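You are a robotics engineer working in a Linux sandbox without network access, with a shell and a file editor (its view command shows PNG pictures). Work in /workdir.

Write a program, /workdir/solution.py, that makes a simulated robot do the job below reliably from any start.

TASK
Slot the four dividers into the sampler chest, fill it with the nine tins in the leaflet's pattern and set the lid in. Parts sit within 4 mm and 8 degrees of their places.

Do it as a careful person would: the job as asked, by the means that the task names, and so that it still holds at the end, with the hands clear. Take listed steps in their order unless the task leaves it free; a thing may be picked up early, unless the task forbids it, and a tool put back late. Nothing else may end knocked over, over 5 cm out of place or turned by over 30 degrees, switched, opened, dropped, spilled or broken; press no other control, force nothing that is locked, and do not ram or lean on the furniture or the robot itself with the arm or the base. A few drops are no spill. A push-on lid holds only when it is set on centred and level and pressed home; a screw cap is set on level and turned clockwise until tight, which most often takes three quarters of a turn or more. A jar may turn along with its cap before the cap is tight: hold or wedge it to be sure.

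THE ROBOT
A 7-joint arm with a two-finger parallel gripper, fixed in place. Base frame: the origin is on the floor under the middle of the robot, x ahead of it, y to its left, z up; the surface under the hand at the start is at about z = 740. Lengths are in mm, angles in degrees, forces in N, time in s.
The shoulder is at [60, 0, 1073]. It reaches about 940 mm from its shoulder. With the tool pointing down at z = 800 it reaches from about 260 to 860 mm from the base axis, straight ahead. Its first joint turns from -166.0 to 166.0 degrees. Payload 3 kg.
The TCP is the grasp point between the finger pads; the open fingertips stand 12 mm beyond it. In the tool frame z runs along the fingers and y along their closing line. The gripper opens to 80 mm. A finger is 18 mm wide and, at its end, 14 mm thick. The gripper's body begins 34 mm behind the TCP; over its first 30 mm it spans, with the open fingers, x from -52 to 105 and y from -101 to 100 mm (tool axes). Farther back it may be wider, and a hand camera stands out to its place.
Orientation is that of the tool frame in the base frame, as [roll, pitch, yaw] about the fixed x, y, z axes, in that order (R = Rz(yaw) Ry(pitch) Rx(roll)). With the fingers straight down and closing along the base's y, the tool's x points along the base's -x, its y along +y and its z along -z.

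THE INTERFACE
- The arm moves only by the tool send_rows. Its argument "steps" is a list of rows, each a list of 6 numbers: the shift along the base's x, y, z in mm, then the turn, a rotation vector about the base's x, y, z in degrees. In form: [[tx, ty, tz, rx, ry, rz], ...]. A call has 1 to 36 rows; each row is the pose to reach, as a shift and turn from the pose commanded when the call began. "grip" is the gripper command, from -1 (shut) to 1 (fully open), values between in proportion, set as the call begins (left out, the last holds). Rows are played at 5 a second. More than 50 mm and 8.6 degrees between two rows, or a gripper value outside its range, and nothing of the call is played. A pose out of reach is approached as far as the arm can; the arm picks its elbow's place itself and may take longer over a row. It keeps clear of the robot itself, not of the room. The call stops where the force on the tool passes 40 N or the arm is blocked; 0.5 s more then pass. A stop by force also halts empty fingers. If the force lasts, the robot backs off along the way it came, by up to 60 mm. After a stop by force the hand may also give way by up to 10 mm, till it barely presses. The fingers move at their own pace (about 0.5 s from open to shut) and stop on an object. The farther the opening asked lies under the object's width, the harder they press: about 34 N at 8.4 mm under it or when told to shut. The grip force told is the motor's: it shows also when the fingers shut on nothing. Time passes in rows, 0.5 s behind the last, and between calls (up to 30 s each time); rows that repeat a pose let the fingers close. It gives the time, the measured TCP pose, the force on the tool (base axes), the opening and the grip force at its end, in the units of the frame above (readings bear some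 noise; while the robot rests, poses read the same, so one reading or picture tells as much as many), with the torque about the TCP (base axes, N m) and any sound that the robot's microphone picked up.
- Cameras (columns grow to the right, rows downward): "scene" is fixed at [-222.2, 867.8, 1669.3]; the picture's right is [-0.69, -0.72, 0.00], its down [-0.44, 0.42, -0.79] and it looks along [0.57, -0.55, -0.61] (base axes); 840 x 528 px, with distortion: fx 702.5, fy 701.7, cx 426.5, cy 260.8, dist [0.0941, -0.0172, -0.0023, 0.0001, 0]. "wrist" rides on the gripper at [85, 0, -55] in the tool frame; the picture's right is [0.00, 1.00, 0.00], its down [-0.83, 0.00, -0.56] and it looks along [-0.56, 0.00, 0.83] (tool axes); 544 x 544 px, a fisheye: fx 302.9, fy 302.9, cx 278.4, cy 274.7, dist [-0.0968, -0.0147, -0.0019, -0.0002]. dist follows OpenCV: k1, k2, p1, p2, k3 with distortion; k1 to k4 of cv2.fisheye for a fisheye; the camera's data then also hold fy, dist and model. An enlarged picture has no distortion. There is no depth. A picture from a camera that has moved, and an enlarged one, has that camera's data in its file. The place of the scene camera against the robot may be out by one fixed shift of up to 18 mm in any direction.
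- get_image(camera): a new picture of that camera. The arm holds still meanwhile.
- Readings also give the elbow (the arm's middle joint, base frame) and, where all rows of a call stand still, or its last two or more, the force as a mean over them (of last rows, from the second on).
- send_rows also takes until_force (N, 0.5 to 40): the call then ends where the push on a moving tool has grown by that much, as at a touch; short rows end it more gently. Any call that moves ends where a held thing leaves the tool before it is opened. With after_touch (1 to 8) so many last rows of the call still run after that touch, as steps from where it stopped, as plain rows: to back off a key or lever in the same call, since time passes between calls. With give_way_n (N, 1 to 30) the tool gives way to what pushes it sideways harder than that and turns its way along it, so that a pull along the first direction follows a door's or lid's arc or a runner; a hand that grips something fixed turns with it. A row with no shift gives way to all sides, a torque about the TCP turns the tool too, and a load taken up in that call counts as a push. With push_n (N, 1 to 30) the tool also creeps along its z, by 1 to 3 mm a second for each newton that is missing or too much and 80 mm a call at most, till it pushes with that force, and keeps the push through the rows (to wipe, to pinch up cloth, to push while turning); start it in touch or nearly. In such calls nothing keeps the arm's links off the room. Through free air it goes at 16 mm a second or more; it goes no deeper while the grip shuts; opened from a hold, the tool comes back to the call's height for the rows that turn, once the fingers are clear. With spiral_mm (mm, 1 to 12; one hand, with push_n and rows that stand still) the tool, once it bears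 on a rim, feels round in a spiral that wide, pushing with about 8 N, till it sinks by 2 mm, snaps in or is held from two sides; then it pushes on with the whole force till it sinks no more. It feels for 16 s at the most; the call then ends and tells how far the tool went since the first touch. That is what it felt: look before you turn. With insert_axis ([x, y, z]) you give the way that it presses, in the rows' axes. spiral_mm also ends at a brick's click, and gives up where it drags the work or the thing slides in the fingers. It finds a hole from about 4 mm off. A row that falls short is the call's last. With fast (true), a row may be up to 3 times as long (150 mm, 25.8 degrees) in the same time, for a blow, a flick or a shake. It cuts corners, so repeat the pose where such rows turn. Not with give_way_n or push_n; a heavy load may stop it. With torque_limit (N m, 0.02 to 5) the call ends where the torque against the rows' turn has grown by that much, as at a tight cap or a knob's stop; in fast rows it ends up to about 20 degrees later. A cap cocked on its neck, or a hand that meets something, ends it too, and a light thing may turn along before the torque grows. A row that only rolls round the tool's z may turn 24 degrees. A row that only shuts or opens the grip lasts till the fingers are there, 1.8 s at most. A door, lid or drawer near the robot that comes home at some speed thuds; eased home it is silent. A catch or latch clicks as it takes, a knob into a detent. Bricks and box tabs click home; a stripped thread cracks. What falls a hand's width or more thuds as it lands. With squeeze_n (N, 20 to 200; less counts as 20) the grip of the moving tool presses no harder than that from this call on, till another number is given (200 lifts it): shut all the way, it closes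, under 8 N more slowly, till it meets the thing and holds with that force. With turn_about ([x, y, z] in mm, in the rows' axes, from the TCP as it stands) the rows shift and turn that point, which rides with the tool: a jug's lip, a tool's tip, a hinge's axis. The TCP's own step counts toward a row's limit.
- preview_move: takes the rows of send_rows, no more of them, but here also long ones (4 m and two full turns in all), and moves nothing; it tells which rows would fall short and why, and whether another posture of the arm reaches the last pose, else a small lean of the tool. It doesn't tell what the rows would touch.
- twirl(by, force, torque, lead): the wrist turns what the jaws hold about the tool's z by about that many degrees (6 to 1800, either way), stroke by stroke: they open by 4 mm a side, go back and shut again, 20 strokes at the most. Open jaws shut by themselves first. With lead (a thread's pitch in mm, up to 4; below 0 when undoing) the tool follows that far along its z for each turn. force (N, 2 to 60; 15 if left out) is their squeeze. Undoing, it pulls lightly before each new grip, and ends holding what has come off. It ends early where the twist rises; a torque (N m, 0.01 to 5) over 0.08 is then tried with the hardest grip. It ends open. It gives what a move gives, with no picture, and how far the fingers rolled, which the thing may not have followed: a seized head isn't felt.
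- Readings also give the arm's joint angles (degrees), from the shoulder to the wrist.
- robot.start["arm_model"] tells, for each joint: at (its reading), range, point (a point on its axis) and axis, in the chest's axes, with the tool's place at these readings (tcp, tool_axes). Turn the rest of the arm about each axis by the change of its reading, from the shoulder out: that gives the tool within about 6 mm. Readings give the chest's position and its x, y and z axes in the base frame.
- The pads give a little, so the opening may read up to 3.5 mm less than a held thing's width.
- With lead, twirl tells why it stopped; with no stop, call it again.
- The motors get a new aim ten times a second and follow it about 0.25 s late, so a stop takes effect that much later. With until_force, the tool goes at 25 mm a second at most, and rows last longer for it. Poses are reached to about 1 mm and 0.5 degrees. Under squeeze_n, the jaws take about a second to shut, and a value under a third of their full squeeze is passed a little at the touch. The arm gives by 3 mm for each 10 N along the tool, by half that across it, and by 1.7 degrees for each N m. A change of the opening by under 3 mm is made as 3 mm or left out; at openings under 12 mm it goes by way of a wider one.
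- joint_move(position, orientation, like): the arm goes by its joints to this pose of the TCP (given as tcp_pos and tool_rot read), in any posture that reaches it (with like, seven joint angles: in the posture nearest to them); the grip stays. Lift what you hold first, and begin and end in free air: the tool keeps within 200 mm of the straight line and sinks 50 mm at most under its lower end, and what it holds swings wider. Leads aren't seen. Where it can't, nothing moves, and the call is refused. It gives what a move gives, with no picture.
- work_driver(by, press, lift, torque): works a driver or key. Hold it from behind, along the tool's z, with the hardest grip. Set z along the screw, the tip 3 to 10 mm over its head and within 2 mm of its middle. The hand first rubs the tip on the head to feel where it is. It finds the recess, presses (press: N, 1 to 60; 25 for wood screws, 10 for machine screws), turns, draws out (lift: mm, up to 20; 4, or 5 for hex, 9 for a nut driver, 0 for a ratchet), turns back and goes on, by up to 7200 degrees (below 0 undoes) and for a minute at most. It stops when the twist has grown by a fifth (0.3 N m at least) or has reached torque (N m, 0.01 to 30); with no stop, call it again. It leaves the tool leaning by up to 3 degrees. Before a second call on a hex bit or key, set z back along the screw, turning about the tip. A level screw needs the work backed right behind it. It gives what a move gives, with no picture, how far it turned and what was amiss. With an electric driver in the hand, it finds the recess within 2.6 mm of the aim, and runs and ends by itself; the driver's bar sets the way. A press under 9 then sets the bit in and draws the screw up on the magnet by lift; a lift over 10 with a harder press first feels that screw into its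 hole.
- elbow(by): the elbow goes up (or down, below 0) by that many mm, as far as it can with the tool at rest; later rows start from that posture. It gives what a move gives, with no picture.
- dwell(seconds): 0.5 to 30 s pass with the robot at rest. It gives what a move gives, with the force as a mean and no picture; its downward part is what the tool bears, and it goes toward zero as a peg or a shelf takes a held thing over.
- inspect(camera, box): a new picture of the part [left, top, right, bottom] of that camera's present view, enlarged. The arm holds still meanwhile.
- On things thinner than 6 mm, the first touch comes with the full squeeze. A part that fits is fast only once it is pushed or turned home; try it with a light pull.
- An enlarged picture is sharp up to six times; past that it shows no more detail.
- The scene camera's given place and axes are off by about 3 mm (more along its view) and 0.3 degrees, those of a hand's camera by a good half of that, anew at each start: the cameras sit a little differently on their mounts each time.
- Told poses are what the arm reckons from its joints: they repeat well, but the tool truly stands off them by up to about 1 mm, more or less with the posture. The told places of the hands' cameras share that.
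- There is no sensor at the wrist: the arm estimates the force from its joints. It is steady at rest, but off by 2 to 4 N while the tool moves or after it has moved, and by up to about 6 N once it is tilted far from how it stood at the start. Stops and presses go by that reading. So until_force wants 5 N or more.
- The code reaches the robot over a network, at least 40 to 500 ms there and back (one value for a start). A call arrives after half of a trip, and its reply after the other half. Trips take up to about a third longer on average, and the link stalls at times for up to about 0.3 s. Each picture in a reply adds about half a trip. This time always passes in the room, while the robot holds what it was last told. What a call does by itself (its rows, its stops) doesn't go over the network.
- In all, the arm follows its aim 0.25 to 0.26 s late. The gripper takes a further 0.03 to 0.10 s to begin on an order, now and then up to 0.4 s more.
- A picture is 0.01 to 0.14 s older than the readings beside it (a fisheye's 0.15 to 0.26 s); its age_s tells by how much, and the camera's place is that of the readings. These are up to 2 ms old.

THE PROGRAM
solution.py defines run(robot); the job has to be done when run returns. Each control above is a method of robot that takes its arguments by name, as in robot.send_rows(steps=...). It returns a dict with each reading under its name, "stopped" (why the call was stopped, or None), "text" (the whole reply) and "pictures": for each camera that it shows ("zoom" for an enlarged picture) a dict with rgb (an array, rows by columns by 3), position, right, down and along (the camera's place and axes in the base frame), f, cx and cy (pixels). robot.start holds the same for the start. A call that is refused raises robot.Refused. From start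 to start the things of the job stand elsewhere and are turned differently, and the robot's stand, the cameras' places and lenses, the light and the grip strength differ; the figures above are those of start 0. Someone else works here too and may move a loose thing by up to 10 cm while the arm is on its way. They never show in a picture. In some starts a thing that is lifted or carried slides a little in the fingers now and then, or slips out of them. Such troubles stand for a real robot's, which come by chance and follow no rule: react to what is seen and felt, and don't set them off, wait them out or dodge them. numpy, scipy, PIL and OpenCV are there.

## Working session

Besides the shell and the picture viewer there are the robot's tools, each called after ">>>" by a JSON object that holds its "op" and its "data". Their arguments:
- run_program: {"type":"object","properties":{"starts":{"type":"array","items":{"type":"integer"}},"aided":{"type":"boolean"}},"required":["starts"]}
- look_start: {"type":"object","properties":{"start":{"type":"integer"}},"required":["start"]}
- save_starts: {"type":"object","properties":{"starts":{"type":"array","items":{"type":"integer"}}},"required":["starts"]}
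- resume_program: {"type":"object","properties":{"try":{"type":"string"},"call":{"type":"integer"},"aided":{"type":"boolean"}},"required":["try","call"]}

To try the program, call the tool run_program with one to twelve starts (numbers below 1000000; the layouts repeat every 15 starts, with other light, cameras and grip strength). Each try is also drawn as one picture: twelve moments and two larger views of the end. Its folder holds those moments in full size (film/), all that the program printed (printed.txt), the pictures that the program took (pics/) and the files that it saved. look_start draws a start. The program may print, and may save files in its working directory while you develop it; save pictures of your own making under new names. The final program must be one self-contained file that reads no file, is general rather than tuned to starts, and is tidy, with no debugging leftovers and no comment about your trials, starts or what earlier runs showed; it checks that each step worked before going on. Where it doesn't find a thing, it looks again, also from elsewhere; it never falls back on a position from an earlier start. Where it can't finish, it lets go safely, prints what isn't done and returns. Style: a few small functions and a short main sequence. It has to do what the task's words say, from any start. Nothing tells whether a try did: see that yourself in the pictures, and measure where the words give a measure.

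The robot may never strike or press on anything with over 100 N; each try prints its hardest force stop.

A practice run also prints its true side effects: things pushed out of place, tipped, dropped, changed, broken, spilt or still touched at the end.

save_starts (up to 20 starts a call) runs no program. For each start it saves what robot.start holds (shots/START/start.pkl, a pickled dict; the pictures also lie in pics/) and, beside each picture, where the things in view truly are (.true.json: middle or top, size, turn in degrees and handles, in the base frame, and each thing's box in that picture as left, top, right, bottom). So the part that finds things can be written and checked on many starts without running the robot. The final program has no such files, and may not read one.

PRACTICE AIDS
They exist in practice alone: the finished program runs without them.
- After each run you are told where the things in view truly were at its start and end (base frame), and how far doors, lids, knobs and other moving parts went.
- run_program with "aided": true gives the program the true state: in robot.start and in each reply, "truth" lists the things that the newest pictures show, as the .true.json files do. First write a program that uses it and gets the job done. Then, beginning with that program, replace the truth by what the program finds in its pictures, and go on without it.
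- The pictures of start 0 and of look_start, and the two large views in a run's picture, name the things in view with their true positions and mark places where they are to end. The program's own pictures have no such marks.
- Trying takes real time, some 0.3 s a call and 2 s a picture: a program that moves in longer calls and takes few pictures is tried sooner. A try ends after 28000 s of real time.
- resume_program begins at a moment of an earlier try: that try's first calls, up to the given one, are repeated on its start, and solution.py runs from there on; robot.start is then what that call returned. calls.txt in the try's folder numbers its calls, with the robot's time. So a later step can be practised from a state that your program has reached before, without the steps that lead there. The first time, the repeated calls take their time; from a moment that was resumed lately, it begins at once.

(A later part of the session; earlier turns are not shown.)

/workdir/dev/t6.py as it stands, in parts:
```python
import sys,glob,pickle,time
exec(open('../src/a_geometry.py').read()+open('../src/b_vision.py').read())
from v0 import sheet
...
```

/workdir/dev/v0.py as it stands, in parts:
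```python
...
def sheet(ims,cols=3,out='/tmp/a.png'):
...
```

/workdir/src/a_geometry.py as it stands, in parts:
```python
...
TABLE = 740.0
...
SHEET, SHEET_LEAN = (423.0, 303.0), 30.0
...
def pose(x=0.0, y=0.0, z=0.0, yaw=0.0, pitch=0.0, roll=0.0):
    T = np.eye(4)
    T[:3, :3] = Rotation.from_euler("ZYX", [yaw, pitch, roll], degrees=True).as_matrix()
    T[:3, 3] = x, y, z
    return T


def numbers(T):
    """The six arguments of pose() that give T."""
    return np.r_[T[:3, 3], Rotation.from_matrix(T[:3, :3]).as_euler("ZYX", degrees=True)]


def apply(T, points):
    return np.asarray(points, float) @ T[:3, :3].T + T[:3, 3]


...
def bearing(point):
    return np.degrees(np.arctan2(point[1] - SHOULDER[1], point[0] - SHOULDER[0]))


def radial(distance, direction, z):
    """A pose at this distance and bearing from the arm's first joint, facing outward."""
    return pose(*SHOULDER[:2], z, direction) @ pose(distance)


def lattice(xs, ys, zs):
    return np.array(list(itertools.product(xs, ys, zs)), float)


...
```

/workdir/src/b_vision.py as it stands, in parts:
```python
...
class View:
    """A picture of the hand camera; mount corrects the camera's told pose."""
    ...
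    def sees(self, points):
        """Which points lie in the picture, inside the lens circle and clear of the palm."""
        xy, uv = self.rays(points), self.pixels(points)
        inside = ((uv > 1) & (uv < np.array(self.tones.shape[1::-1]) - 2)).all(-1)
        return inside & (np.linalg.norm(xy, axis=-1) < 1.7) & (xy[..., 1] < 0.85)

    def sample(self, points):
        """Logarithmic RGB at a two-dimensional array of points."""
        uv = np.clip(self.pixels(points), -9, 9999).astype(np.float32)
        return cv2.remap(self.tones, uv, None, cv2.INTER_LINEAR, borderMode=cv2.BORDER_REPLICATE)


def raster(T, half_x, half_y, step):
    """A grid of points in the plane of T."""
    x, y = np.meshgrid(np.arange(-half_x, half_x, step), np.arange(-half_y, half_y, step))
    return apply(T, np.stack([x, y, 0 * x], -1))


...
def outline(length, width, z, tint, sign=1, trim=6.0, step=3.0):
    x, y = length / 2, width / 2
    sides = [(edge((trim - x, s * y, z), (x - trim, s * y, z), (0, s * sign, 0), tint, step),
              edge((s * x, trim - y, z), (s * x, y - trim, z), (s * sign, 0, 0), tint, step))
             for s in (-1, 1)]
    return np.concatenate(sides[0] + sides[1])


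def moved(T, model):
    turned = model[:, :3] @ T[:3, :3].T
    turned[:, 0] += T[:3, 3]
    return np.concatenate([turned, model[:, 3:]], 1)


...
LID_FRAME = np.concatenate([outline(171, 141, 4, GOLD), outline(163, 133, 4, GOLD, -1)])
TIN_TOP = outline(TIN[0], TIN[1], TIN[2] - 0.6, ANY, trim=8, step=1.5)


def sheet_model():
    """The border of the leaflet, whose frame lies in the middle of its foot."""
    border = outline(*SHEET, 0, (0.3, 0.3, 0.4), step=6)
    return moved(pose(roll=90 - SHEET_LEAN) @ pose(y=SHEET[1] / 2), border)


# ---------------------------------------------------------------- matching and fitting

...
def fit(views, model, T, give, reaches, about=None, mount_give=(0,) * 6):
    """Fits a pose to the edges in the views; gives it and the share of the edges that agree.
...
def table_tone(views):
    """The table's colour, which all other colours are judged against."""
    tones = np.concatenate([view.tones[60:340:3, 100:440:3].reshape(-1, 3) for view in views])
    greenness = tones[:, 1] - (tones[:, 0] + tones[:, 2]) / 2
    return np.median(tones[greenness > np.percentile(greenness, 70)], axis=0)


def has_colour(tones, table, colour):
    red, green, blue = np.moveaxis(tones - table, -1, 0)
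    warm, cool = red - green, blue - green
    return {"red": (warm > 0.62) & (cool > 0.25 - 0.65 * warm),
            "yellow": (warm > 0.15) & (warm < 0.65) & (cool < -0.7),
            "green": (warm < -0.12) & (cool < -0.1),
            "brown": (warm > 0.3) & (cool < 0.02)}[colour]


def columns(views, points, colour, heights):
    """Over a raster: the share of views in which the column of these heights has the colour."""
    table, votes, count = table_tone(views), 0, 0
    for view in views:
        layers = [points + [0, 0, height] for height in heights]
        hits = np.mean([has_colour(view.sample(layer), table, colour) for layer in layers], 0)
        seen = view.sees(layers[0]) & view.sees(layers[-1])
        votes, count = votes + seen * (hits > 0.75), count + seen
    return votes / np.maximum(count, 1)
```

View /tmp/a.png

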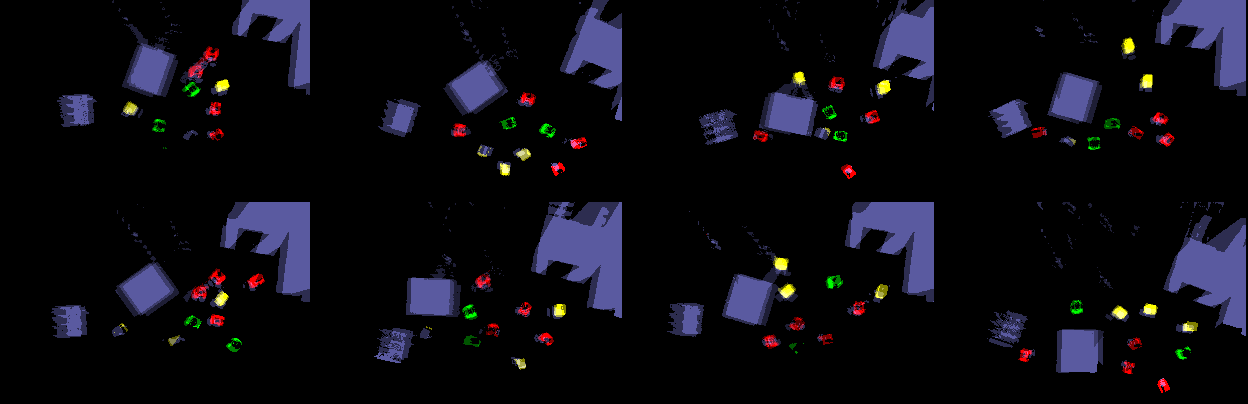

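```bash
cd /workdir/src; python3 - <<'E'
s=open('b_vision.py').read()
s=s.replace('''def sheet_model():
    """The border of the leaflet, whose frame lies in the middle of its foot."""
    border = outline(*SHEET, 0, (0.3, 0.3, 0.4), step=6)
    return moved(pose(roll=90 - SHEET_LEAN) @ pose(y=SHEET[1] / 2), border)


''','').replace('''trim=8, step=1.5)

''','''trim=8, step=1.5)
SHEET_FACE = pose(roll=90 - SHEET_LEAN) @ pose(y=SHEET[1] / 2)
SHEET_BORDER = moved(SHEET_FACE, outline(*SHEET, 0, (0.4, 0.2, 0.4), step=6))

''').replace('''            "brown": (warm > 0.3) & (cool < 0.02)}[colour]''','''            "brown": (warm > 0.3) & (cool < 0.02),
            "white": (green > 0.3) & (warm > 0.08) & (cool > -0.05)}[colour]''').replace('hits > 0.75','hits > 0.7')
open('b_vision.py','w').write(s)
E
cat > ../dev/t7.py <<'E'
import sys,glob,pickle,time
exec(open('../src/a_geometry.py').read()+open('../src/b_vision.py').read())
from v0 import sheet
def find_leaflet(views, area):
    table = table_tone(views)
    inside = lattice(np.linspace(-195, 195, 6), np.linspace(-135, 135, 4), [0])
    beside = lattice((-230, 230), (-135, -45, 45), [0])
    front = lattice(np.linspace(-195, 195, 6), [-20], [0])
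    probes = np.r_[apply(SHEET_FACE, np.r_[inside, beside]), front]
    weights = np.r_[np.ones(len(inside)), -1.5 * np.ones(len(beside) + len(front))]
    spots = raster(area @ pose(200), 300, 400, 20).reshape(-1, 1, 3)
    best = (-np.inf, None)
    for yaw in numbers(area)[3] - 90 + np.arange(-60, 61, 6):
        points = spots + apply(pose(yaw=yaw), probes)
        scores = sum((view.sees(points) & has_colour(view.sample(points), table, "white")) @ weights
                     for view in views)
        if scores.max() > best[0]:
            best = scores.max(), pose(*spots[scores.argmax(), 0], yaw)
    return fit(views, SHEET_BORDER, best[1], (15, 15, 0, 5, 0, 0), (25, 12, 6))
ims=[]
for f in sorted(glob.glob('../runs/004*/log.pkl')):
    L=pickle.load(open(f,'rb')); V=[View(l[3],np.eye(4)) for l in L[:3]]
    F=radial(640,bearing(L[1][1][:3,3]),TABLE); t0=time.time()
    T,s=find_leaflet(V,F); print(numbers(T).round(1),round(s,2),round(time.time()-t0,1))
    P=raster(T@SHEET_FACE,220,160,1.1)
    ims.append(np.clip(np.exp(V[1].sample(P))-8,0,255).astype(np.uint8)[::-1])
    tab=table_tone(V)
    c=apply(T@SHEET_FACE@pose(103,-103),lattice((-27,0,27),(-22,0,22),[0])[:,None]+lattice((-8,0,8),(-7,7),[0]))
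    x=np.median(V[1].sample(c)-tab,1); print((x[:,[0,2]]-x[:,[1]]).round(2).tolist())
sheet(ims,4)
E
cd ../dev; python3 t7.py
```

```text
[635.9 749.2 740.  -44.6   0.    0. ] 0.61 0.6
[[-0.0, -0.10000000149011612], [0.6100000143051147, -0.0], [0.3400000035762787, -0.3700000047683716], [0.5899999737739563, -0.05000000074505806], [0.38999998569488525, -0.1899999976158142], [0.6000000238418579, 0.05999999865889549], [0.3700000047683716, -0.3799999952316284], [0.5400000214576721, 0.10000000149011612], [0.10000000149011612, -0.05999999865889549]]
[516.3 735.3 740.  -46.4   0.    0. ] 0.52 0.6
[[-0.009999999776482582, -0.11999999731779099], [0.6100000143051147, -0.03999999910593033], [0.3499999940395355, -0.4300000071525574], [0.6399999856948853, -0.009999999776482582], [0.38999998569488525, -0.27000001072883606], [0.6499999761581421, -0.0], [0.3700000047683716, -0.4000000059604645], [0.5299999713897705, 0.05000000074505806], [0.11999999731779099, -0.15000000596046448]]
[600.1 640.9 740.  -46.8   0.    0. ] 0.75 0.6
[[-0.009999999776482582, -0.07999999821186066], [0.6200000047683716, -0.019999999552965164], [0.36000001430511475, -0.41999998688697815], [0.6000000238418579, -0.019999999552965164], [0.38999998569488525, -0.2199999988079071], [0.6100000143051147, 0.03999999910593033], [0.3700000047683716, -0.41999998688697815], [0.5799999833106995, 0.05999999865889549], [0.18000000715255737, -0.05999999865889549]]
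[ 814.5 -505.5  740.  -136.2    0.     0. ] 0.67 0.6
[[0.019999999552965164, -0.07999999821186066], [0.6299999952316284, -0.0], [0.3700000047683716, -0.4699999988079071], [0.6200000047683716, -0.0], [0.36000001430511475, -0.23999999463558197], [0.5799999833106995, -0.009999999776482582], [0.3700000047683716, -0.3700000047683716], [0.5600000023841858, 0.09000000357627869], [0.1899999976158142, -0.1599999964237213]]
[623.  678.4 740.  -47.2   0.    0. ] 0.65 0.6
[[0.019999999552965164, -0.09000000357627869], [0.6399999856948853, -0.019999999552965164], [0.36000001430511475, -0.44999998807907104], [0.6000000238418579, -0.019999999552965164], [0.3799999952316284, -0.20999999344348907], [0.6000000238418579, 0.009999999776482582], [0.3700000047683716, -0.4099999964237213], [0.5600000023841858, 0.10000000149011612], [0.17000000178813934, -0.12999999523162842]]
[516.1 633.6 740.  -45.2   0.    0. ] 0.55 0.6
[[0.009999999776482582, -0.07000000029802322], [0.6000000238418579, -0.03999999910593033], [0.3400000035762787, -0.4099999964237213], [0.5799999833106995, -0.029999999329447746], [0.38999998569488525, -0.20000000298023224], [0.5899999737739563, 0.03999999910593033], [0.36000001430511475, -0.38999998569488525], [0.5199999809265137, 0.09000000357627869], [0.07000000029802322, -0.09000000357627869]]
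[465.6 773.1 740.  -43.9   0.    0. ] 0.44 0.6
[[0.10000000149011612, -0.10000000149011612], [0.6200000047683716, -0.07000000029802322], [0.36000001430511475, -0.3400000035762787], [0.5699999928474426, -0.11999999731779099], [0.41999998688697815, -0.20999999344348907], [0.5400000214576721, 0.0], [0.41999998688697815, -0.3100000023841858], [0.4699999988079071, 0.05999999865889549], [0.12999999523162842, -0.05000000074505806]]
[360.5 689.9 740.  -49.1   0.    0. ] 0.66 0.7
[[0.029999999329447746, -0.05999999865889549], [0.6200000047683716, -0.019999999552965164], [0.3499999940395355, -0.36000001430511475], [0.6200000047683716, 0.009999999776482582], [0.41999998688697815, -0.17000000178813934], [0.6000000238418579, 0.05999999865889549], [0.3799999952316284, -0.36000001430511475], [0.550000011920929, 0.10999999940395355], [0.1899999976158142, -0.05000000074505806]]
```

View /tmp/a.png

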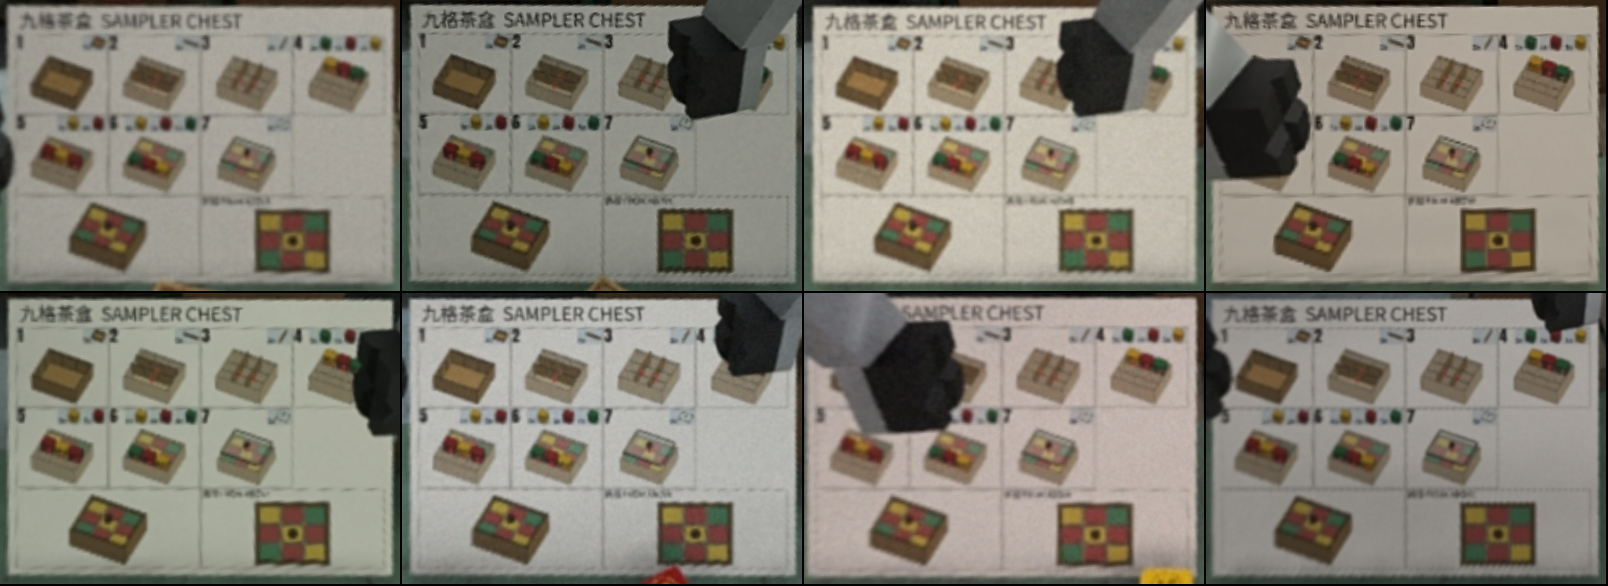

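```bash
cd /workdir; ls; ls dev src runs; cat src/a_geometry.py; cat src/b_vision.py
```

```text
dev
mont.py
pics
runs
shots
solution.py
src
start0
dev:
base.py
base2.py
t1.py
t2.py
t3.py
t4.py
t5.py
t6.py
t7.py
v0.py
x.pkl

runs:
002_start0
003_start0
004_start16
004_start17
004_start18
004_start21
004_start23
004_start24
004_start26
004_start28
005_start0

src:
a_geometry.py
b_vision.py
"""Assembles the tea sampler chest: four dividers, nine tins in the leaflet's pattern, the lid.

Poses are 4x4 matrices in the base frame (mm, degrees). A part's frame lies in the middle of its
foot, x along its length and z up. The hand's frame lies at the TCP, with z back along the
fingers, y along their closing line and x pointing away from the hand camera.
"""
import itertools
from dataclasses import dataclass

import cv2
import numpy as np
from scipy import fft, ndimage, optimize
from scipy.spatial.transform import Rotation

TABLE = 740.0
SHOULDER = np.array([60.0, 0.0, 1073.0])

CHEST = (184.3, 154.3, 72.0)
CHEST_FLOOR, CHEST_LEDGE = 5.0, 66.0
CELL_PITCH = (56.5, 46.5)
TIN = (50.0, 40.0, 58.0)
LONG, SHORT = (173.0, 3.0, 52.0), (143.0, 3.0, 52.0)
RACK, RACK_FLOOR = (120.0, 150.0, 22.0), 8.0
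RACK_SLOTS = ((20.0, LONG), (60.0, LONG), (-20.0, SHORT), (-60.0, SHORT))
LID, KNOB_WIDTH = (173.0, 143.0, 30.0), 25.0
SHEET, SHEET_LEAN = (423.0, 303.0), 30.0


class Mishap(Exception):
    """A step did not go as planned; the text says what was seen or felt."""


# ---------------------------------------------------------------- poses

def pose(x=0.0, y=0.0, z=0.0, yaw=0.0, pitch=0.0, roll=0.0):
    T = np.eye(4)
    T[:3, :3] = Rotation.from_euler("ZYX", [yaw, pitch, roll], degrees=True).as_matrix()
    T[:3, 3] = x, y, z
    return T


def numbers(T):
    """The six arguments of pose() that give T."""
    return np.r_[T[:3, 3], Rotation.from_matrix(T[:3, :3]).as_euler("ZYX", degrees=True)]


def apply(T, points):
    return np.asarray(points, float) @ T[:3, :3].T + T[:3, 3]


def between(A, B):
    """Pose B as seen from pose A."""
    return np.linalg.inv(A) @ B


def raised(T, height):
    return pose(z=height) @ T


def apart(A, B):
    """Distance and angle between two poses."""
    D = between(A, B)
    return np.linalg.norm(D[:3, 3]), np.degrees(Rotation.from_matrix(D[:3, :3]).magnitude())


def bearing(point):
    return np.degrees(np.arctan2(point[1] - SHOULDER[1], point[0] - SHOULDER[0]))


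def radial(distance, direction, z):
    """A pose at this distance and bearing from the arm's first joint, facing outward."""
    return pose(*SHOULDER[:2], z, direction) @ pose(distance)


def lattice(xs, ys, zs):
    return np.array(list(itertools.product(xs, ys, zs)), float)


def corners(T, size, margin=0.0):
    x, y = size[0] / 2 + margin, size[1] / 2 + margin
    return apply(T, lattice((-x, 0, x), (-y, 0, y), (0, size[2])))


# ---------------------------------------------------------------- pictures

class View:
    """A picture of the hand camera; mount corrects the camera's told pose."""

    def __init__(self, picture, mount):
        self.lens, self.mount = picture, mount
        axes = np.array([picture["right"], picture["down"], picture["along"]]).T
        self.told = pose(*picture["position"])
        self.told[:3, :3] = Rotation.from_matrix(axes).as_matrix()
        self.tones = np.log(picture["rgb"].astype(np.float32) + 8) if "rgb" in picture else None

    def rays(self, points):
        q = apply(np.linalg.inv(self.told @ self.mount), points)
        return q[..., :2] / np.maximum(q[..., 2:], 1e-3)

    def pixels(self, points):
        xy = self.rays(points)
        if self.lens.get("model") == "fisheye":
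            r = np.maximum(np.linalg.norm(xy, axis=-1, keepdims=True), 1e-9)
            angle = np.arctan(r)
            xy = xy * angle * np.polyval([*self.lens["dist"][::-1], 1], angle ** 2) / r
        return xy * self.lens["f"] + [self.lens["cx"] - 0.5, self.lens["cy"] - 0.5]

    def sees(self, points):
        """Which points lie in the picture, inside the lens circle and clear of the palm."""
        xy, uv = self.rays(points), self.pixels(points)
        inside = ((uv > 1) & (uv < np.array(self.tones.shape[1::-1]) - 2)).all(-1)
        return inside & (np.linalg.norm(xy, axis=-1) < 1.7) & (xy[..., 1] < 0.85)

    def sample(self, points):
        """Logarithmic RGB at a two-dimensional array of points."""
        uv = np.clip(self.pixels(points), -9, 9999).astype(np.float32)
        return cv2.remap(self.tones, uv, None, cv2.INTER_LINEAR, borderMode=cv2.BORDER_REPLICATE)


def raster(T, half_x, half_y, step):
    """A grid of points in the plane of T."""
    x, y = np.meshgrid(np.arange(-half_x, half_x, step), np.arange(-half_y, half_y, step))
    return apply(T, np.stack([x, y, 0 * x], -1))


# ---------------------------------------------------------------- edge models
# A model is an array of edge samples, each of four vectors: its point, the way across the edge,
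# the way along it, and the tint that falls off across it (zero: any change of colour counts).

ANY, WOOD, GOLD = (0, 0, 0), (1, 0, 0), (1, 0.3, -0.6)
RING_TINT = {"red": (0, 1, 0), "green": (1, 0, 0), "yellow": (-0.7, -0.7, 0)}


def edge(start, end, across, tint, step=3.0):
    way = np.subtract(end, start)
    length = np.linalg.norm(way)
    return np.array([[point, across, way / length, tint]
                     for point in np.linspace(start, end, int(length / step) + 2)], float)


def outline(length, width, z, tint, sign=1, trim=6.0, step=3.0):
    x, y = length / 2, width / 2
    sides = [(edge((trim - x, s * y, z), (x - trim, s * y, z), (0, s * sign, 0), tint, step),
              edge((s * x, trim - y, z), (s * x, y - trim, z), (s * sign, 0, 0), tint, step))
             for s in (-1, 1)]
    return np.concatenate(sides[0] + sides[1])


def moved(T, model):
    turned = model[:, :3] @ T[:3, :3].T
    turned[:, 0] += T[:3, 3]
    return np.concatenate([turned, model[:, 3:]], 1)


def ring_model(colour):
    """The ring printed on a tin's top."""
    turns = np.radians(np.arange(0, 360, 7.5))
    return np.array([[(r * c, r * s, TIN[2]), (sign * c, sign * s, 0), (-s, c, 0), RING_TINT[colour]]
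                     for r, sign in ((15.25, 1), (14.4, -1))
                     for c, s in zip(np.cos(turns), np.sin(turns))])


def divider_model(size, tint):
    """The top face of a divider: its two long edges and its ends."""
    x, y, z = size[0] / 2, size[1] / 2, size[2]
    return np.concatenate(
        [edge((2 - x, s * y, z), (x - 2, s * y, z), (0, s, 0), tint) for s in (-1, 1)]
        + [edge((s * x, -0.5, z), (s * x, 0.5, z), (s, 0, 0), tint, 0.25) for s in (-1, 1)])


CHEST_RIM = outline(*CHEST, WOOD)
CHEST_BAND = np.concatenate([CHEST_RIM, outline(CHEST[0] - 10, CHEST[1] - 10, CHEST[2], WOOD, -1)])
LID_FRAME = np.concatenate([outline(171, 141, 4, GOLD), outline(163, 133, 4, GOLD, -1)])
TIN_TOP = outline(TIN[0], TIN[1], TIN[2] - 0.6, ANY, trim=8, step=1.5)
SHEET_FACE = pose(roll=90 - SHEET_LEAN) @ pose(y=SHEET[1] / 2)
SHEET_BORDER = moved(SHEET_FACE, outline(*SHEET, 0, (0.4, 0.2, 0.4), step=6))


# ---------------------------------------------------------------- matching and fitting

def slope_field(views, points, tint):
    """Direction of the tint's fall over a raster as complex numbers, averaged over the views."""
    total, count = 0, 1e-3
    for view in views:
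        tone = cv2.GaussianBlur(view.sample(points) @ np.float32(tint), (0, 0), 0.8)
        dy, dx = np.gradient(-tone)
        seen = ndimage.binary_erosion(view.sees(points), iterations=2)
        total = total + seen * (dx + 1j * dy) / (np.hypot(dx, dy) + 0.03)
        count = count + seen
    return total / np.maximum(count, 1)


def match(views, model, T, half_x, half_y, step, yaws=(0,)):
    """Searches the plane of T for a flat model; gives the best pose and its score (0 to 1)."""
    size = np.abs(model[:, 0, :2]).max() * 1.5 + 2 * step
    points = raster(T @ pose(z=model[0, 0, 2]), half_x + size, half_y + size, step)
    shape = [fft.next_fast_len(n) for n in points.shape[:2]]
    field = fft.fft2(slope_field(views, points, model[0, 3]).astype(np.complex64), shape)
    rim, best = int(size / step), (-1.0, T)
    for yaw in yaws:
        turned = moved(pose(yaw=yaw), model)
        cells = np.round(turned[:, 0, 1::-1] / step).astype(int)
        kernel = np.zeros(shape, np.complex64)
        np.add.at(kernel, tuple(cells.T), turned[:, 1, 0] + 1j * turned[:, 1, 1])
        scores = fft.ifft2(field * fft.fft2(kernel).conj()).real / len(model)
        scores = scores[rim:points.shape[0] - rim, rim:points.shape[1] - rim]
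        row, column = np.unravel_index(scores.argmax(), scores.shape)
        if scores[row, column] > best[0]:
            x, y = apply(np.linalg.inv(T), points[row + rim, column + rim])[:2]
            best = float(scores[row, column]), T @ pose(x, y, 0, yaw)
    return best[1], best[0]


def find_edges(view, model, reach):
    """Looks across each edge sample; gives which are in view, their offsets and strengths."""
    offsets = np.linspace(-reach, reach, 41)
    points = model[:, :1] + offsets[:, None] * model[:, 1:2]
    pixel = np.linalg.norm(np.diff(view.pixels(points[:, 19:21]), axis=1), axis=-1)[:, 0]
    blur = np.clip(0.9 / np.median(pixel), 1, 5)
    slopes = -ndimage.gaussian_filter1d(view.sample(points), blur, 1, order=1, mode="nearest")
    tints = model[:, 3:]
    slopes = np.where(tints.any(2), (slopes * tints).sum(2), np.linalg.norm(slopes, axis=2))
    peak = (slopes * (1 - 0.3 * (offsets / reach) ** 2)).argmax(1).clip(1, 39)
    before, at, after = (slopes[np.arange(len(model)), peak + k] for k in (-1, 0, 1))
    fine = np.clip((after - before) / (4 * at - 2 * before - 2 * after + 1e-9), -1, 1)
    strength = np.where((peak > 1) & (peak < 39), at * blur * 2.5, 0)
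    return view.sees(model[:, 0]), offsets[peak] + fine * reach / 20, strength


def edge_errors(view, model, T, reach):
    """Finds the model's edges; gives a function of the pose that tells how far off they lie."""
    placed = moved(T, model)
    seen, offset, strength = find_edges(view, placed, reach)
    found = seen & (strength > 0.04)
    point, across, along = (placed[found, k] for k in range(3))
    point = point + offset[found, None] * across
    uv = view.pixels(point)
    normal = (view.pixels(point + 0.1 * along) - uv) @ [[0, 1], [-1, 0]]
    normal /= np.abs(((view.pixels(point + 0.1 * across) - uv) * normal).sum(1))[:, None] * 10 + 1e-9
    return lambda P: ((view.pixels(apply(P, model[found, 0])) - uv) * normal).sum(1), seen.sum()


def fit(views, model, T, give, reaches, about=None, mount_give=(0,) * 6):
    """Fits a pose to the edges in the views; gives it and the share of the edges that agree.

    give is how far each of the six pose numbers may plausibly be off, in the frame about.
    With mount_give the camera's seat on the hand is fitted as well.
    """
    about = T if about is None else about
    local, mount = between(about, T), views[0].mount
    spread = np.r_[give, mount_give]

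    def posed(x):
        for view in views:
            view.mount = mount @ pose(*(x * spread)[6:])
        return about @ pose(*(x * spread)[:6]) @ local

    x = np.zeros(12)
    for reach in reaches:
        measures, seen = zip(*(edge_errors(view, model, posed(x), reach) for view in views))

        def errors(x):
            P = posed(x)
            return np.concatenate([measure(P) for measure in measures] + [0.3 * x])

        x = optimize.least_squares(errors, x, loss="cauchy", f_scale=reach / 5, max_nfev=15).x
    agreeing = (np.abs(errors(x)[:-12]) < reaches[-1] / 3).sum()
    return posed(x), agreeing / max(sum(seen), 0.3 * len(model))


# ---------------------------------------------------------------- colours

def table_tone(views):
    """The table's colour, which all other colours are judged against."""
    tones = np.concatenate([view.tones[60:340:3, 100:440:3].reshape(-1, 3) for view in views])
    greenness = tones[:, 1] - (tones[:, 0] + tones[:, 2]) / 2
    return np.median(tones[greenness > np.percentile(greenness, 70)], axis=0)


def has_colour(tones, table, colour):
    red, green, blue = np.moveaxis(tones - table, -1, 0)
    warm, cool = red - green, blue - green
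    return {"red": (warm > 0.62) & (cool > 0.25 - 0.65 * warm),
            "yellow": (warm > 0.15) & (warm < 0.65) & (cool < -0.7),
            "green": (warm < -0.12) & (cool < -0.1),
            "brown": (warm > 0.3) & (cool < 0.02),
            "white": (green > 0.3) & (warm > 0.08) & (cool > -0.05)}[colour]


def columns(views, points, colour, heights):
    """Over a raster: the share of views in which the column of these heights has the colour."""
    table, votes, count = table_tone(views), 0, 0
    for view in views:
        layers = [points + [0, 0, height] for height in heights]
        hits = np.mean([has_colour(view.sample(layer), table, colour) for layer in layers], 0)
        seen = view.sees(layers[0]) & view.sees(layers[-1])
        votes, count = votes + seen * (hits > 0.7), count + seen
    return votes / np.maximum(count, 1)
```

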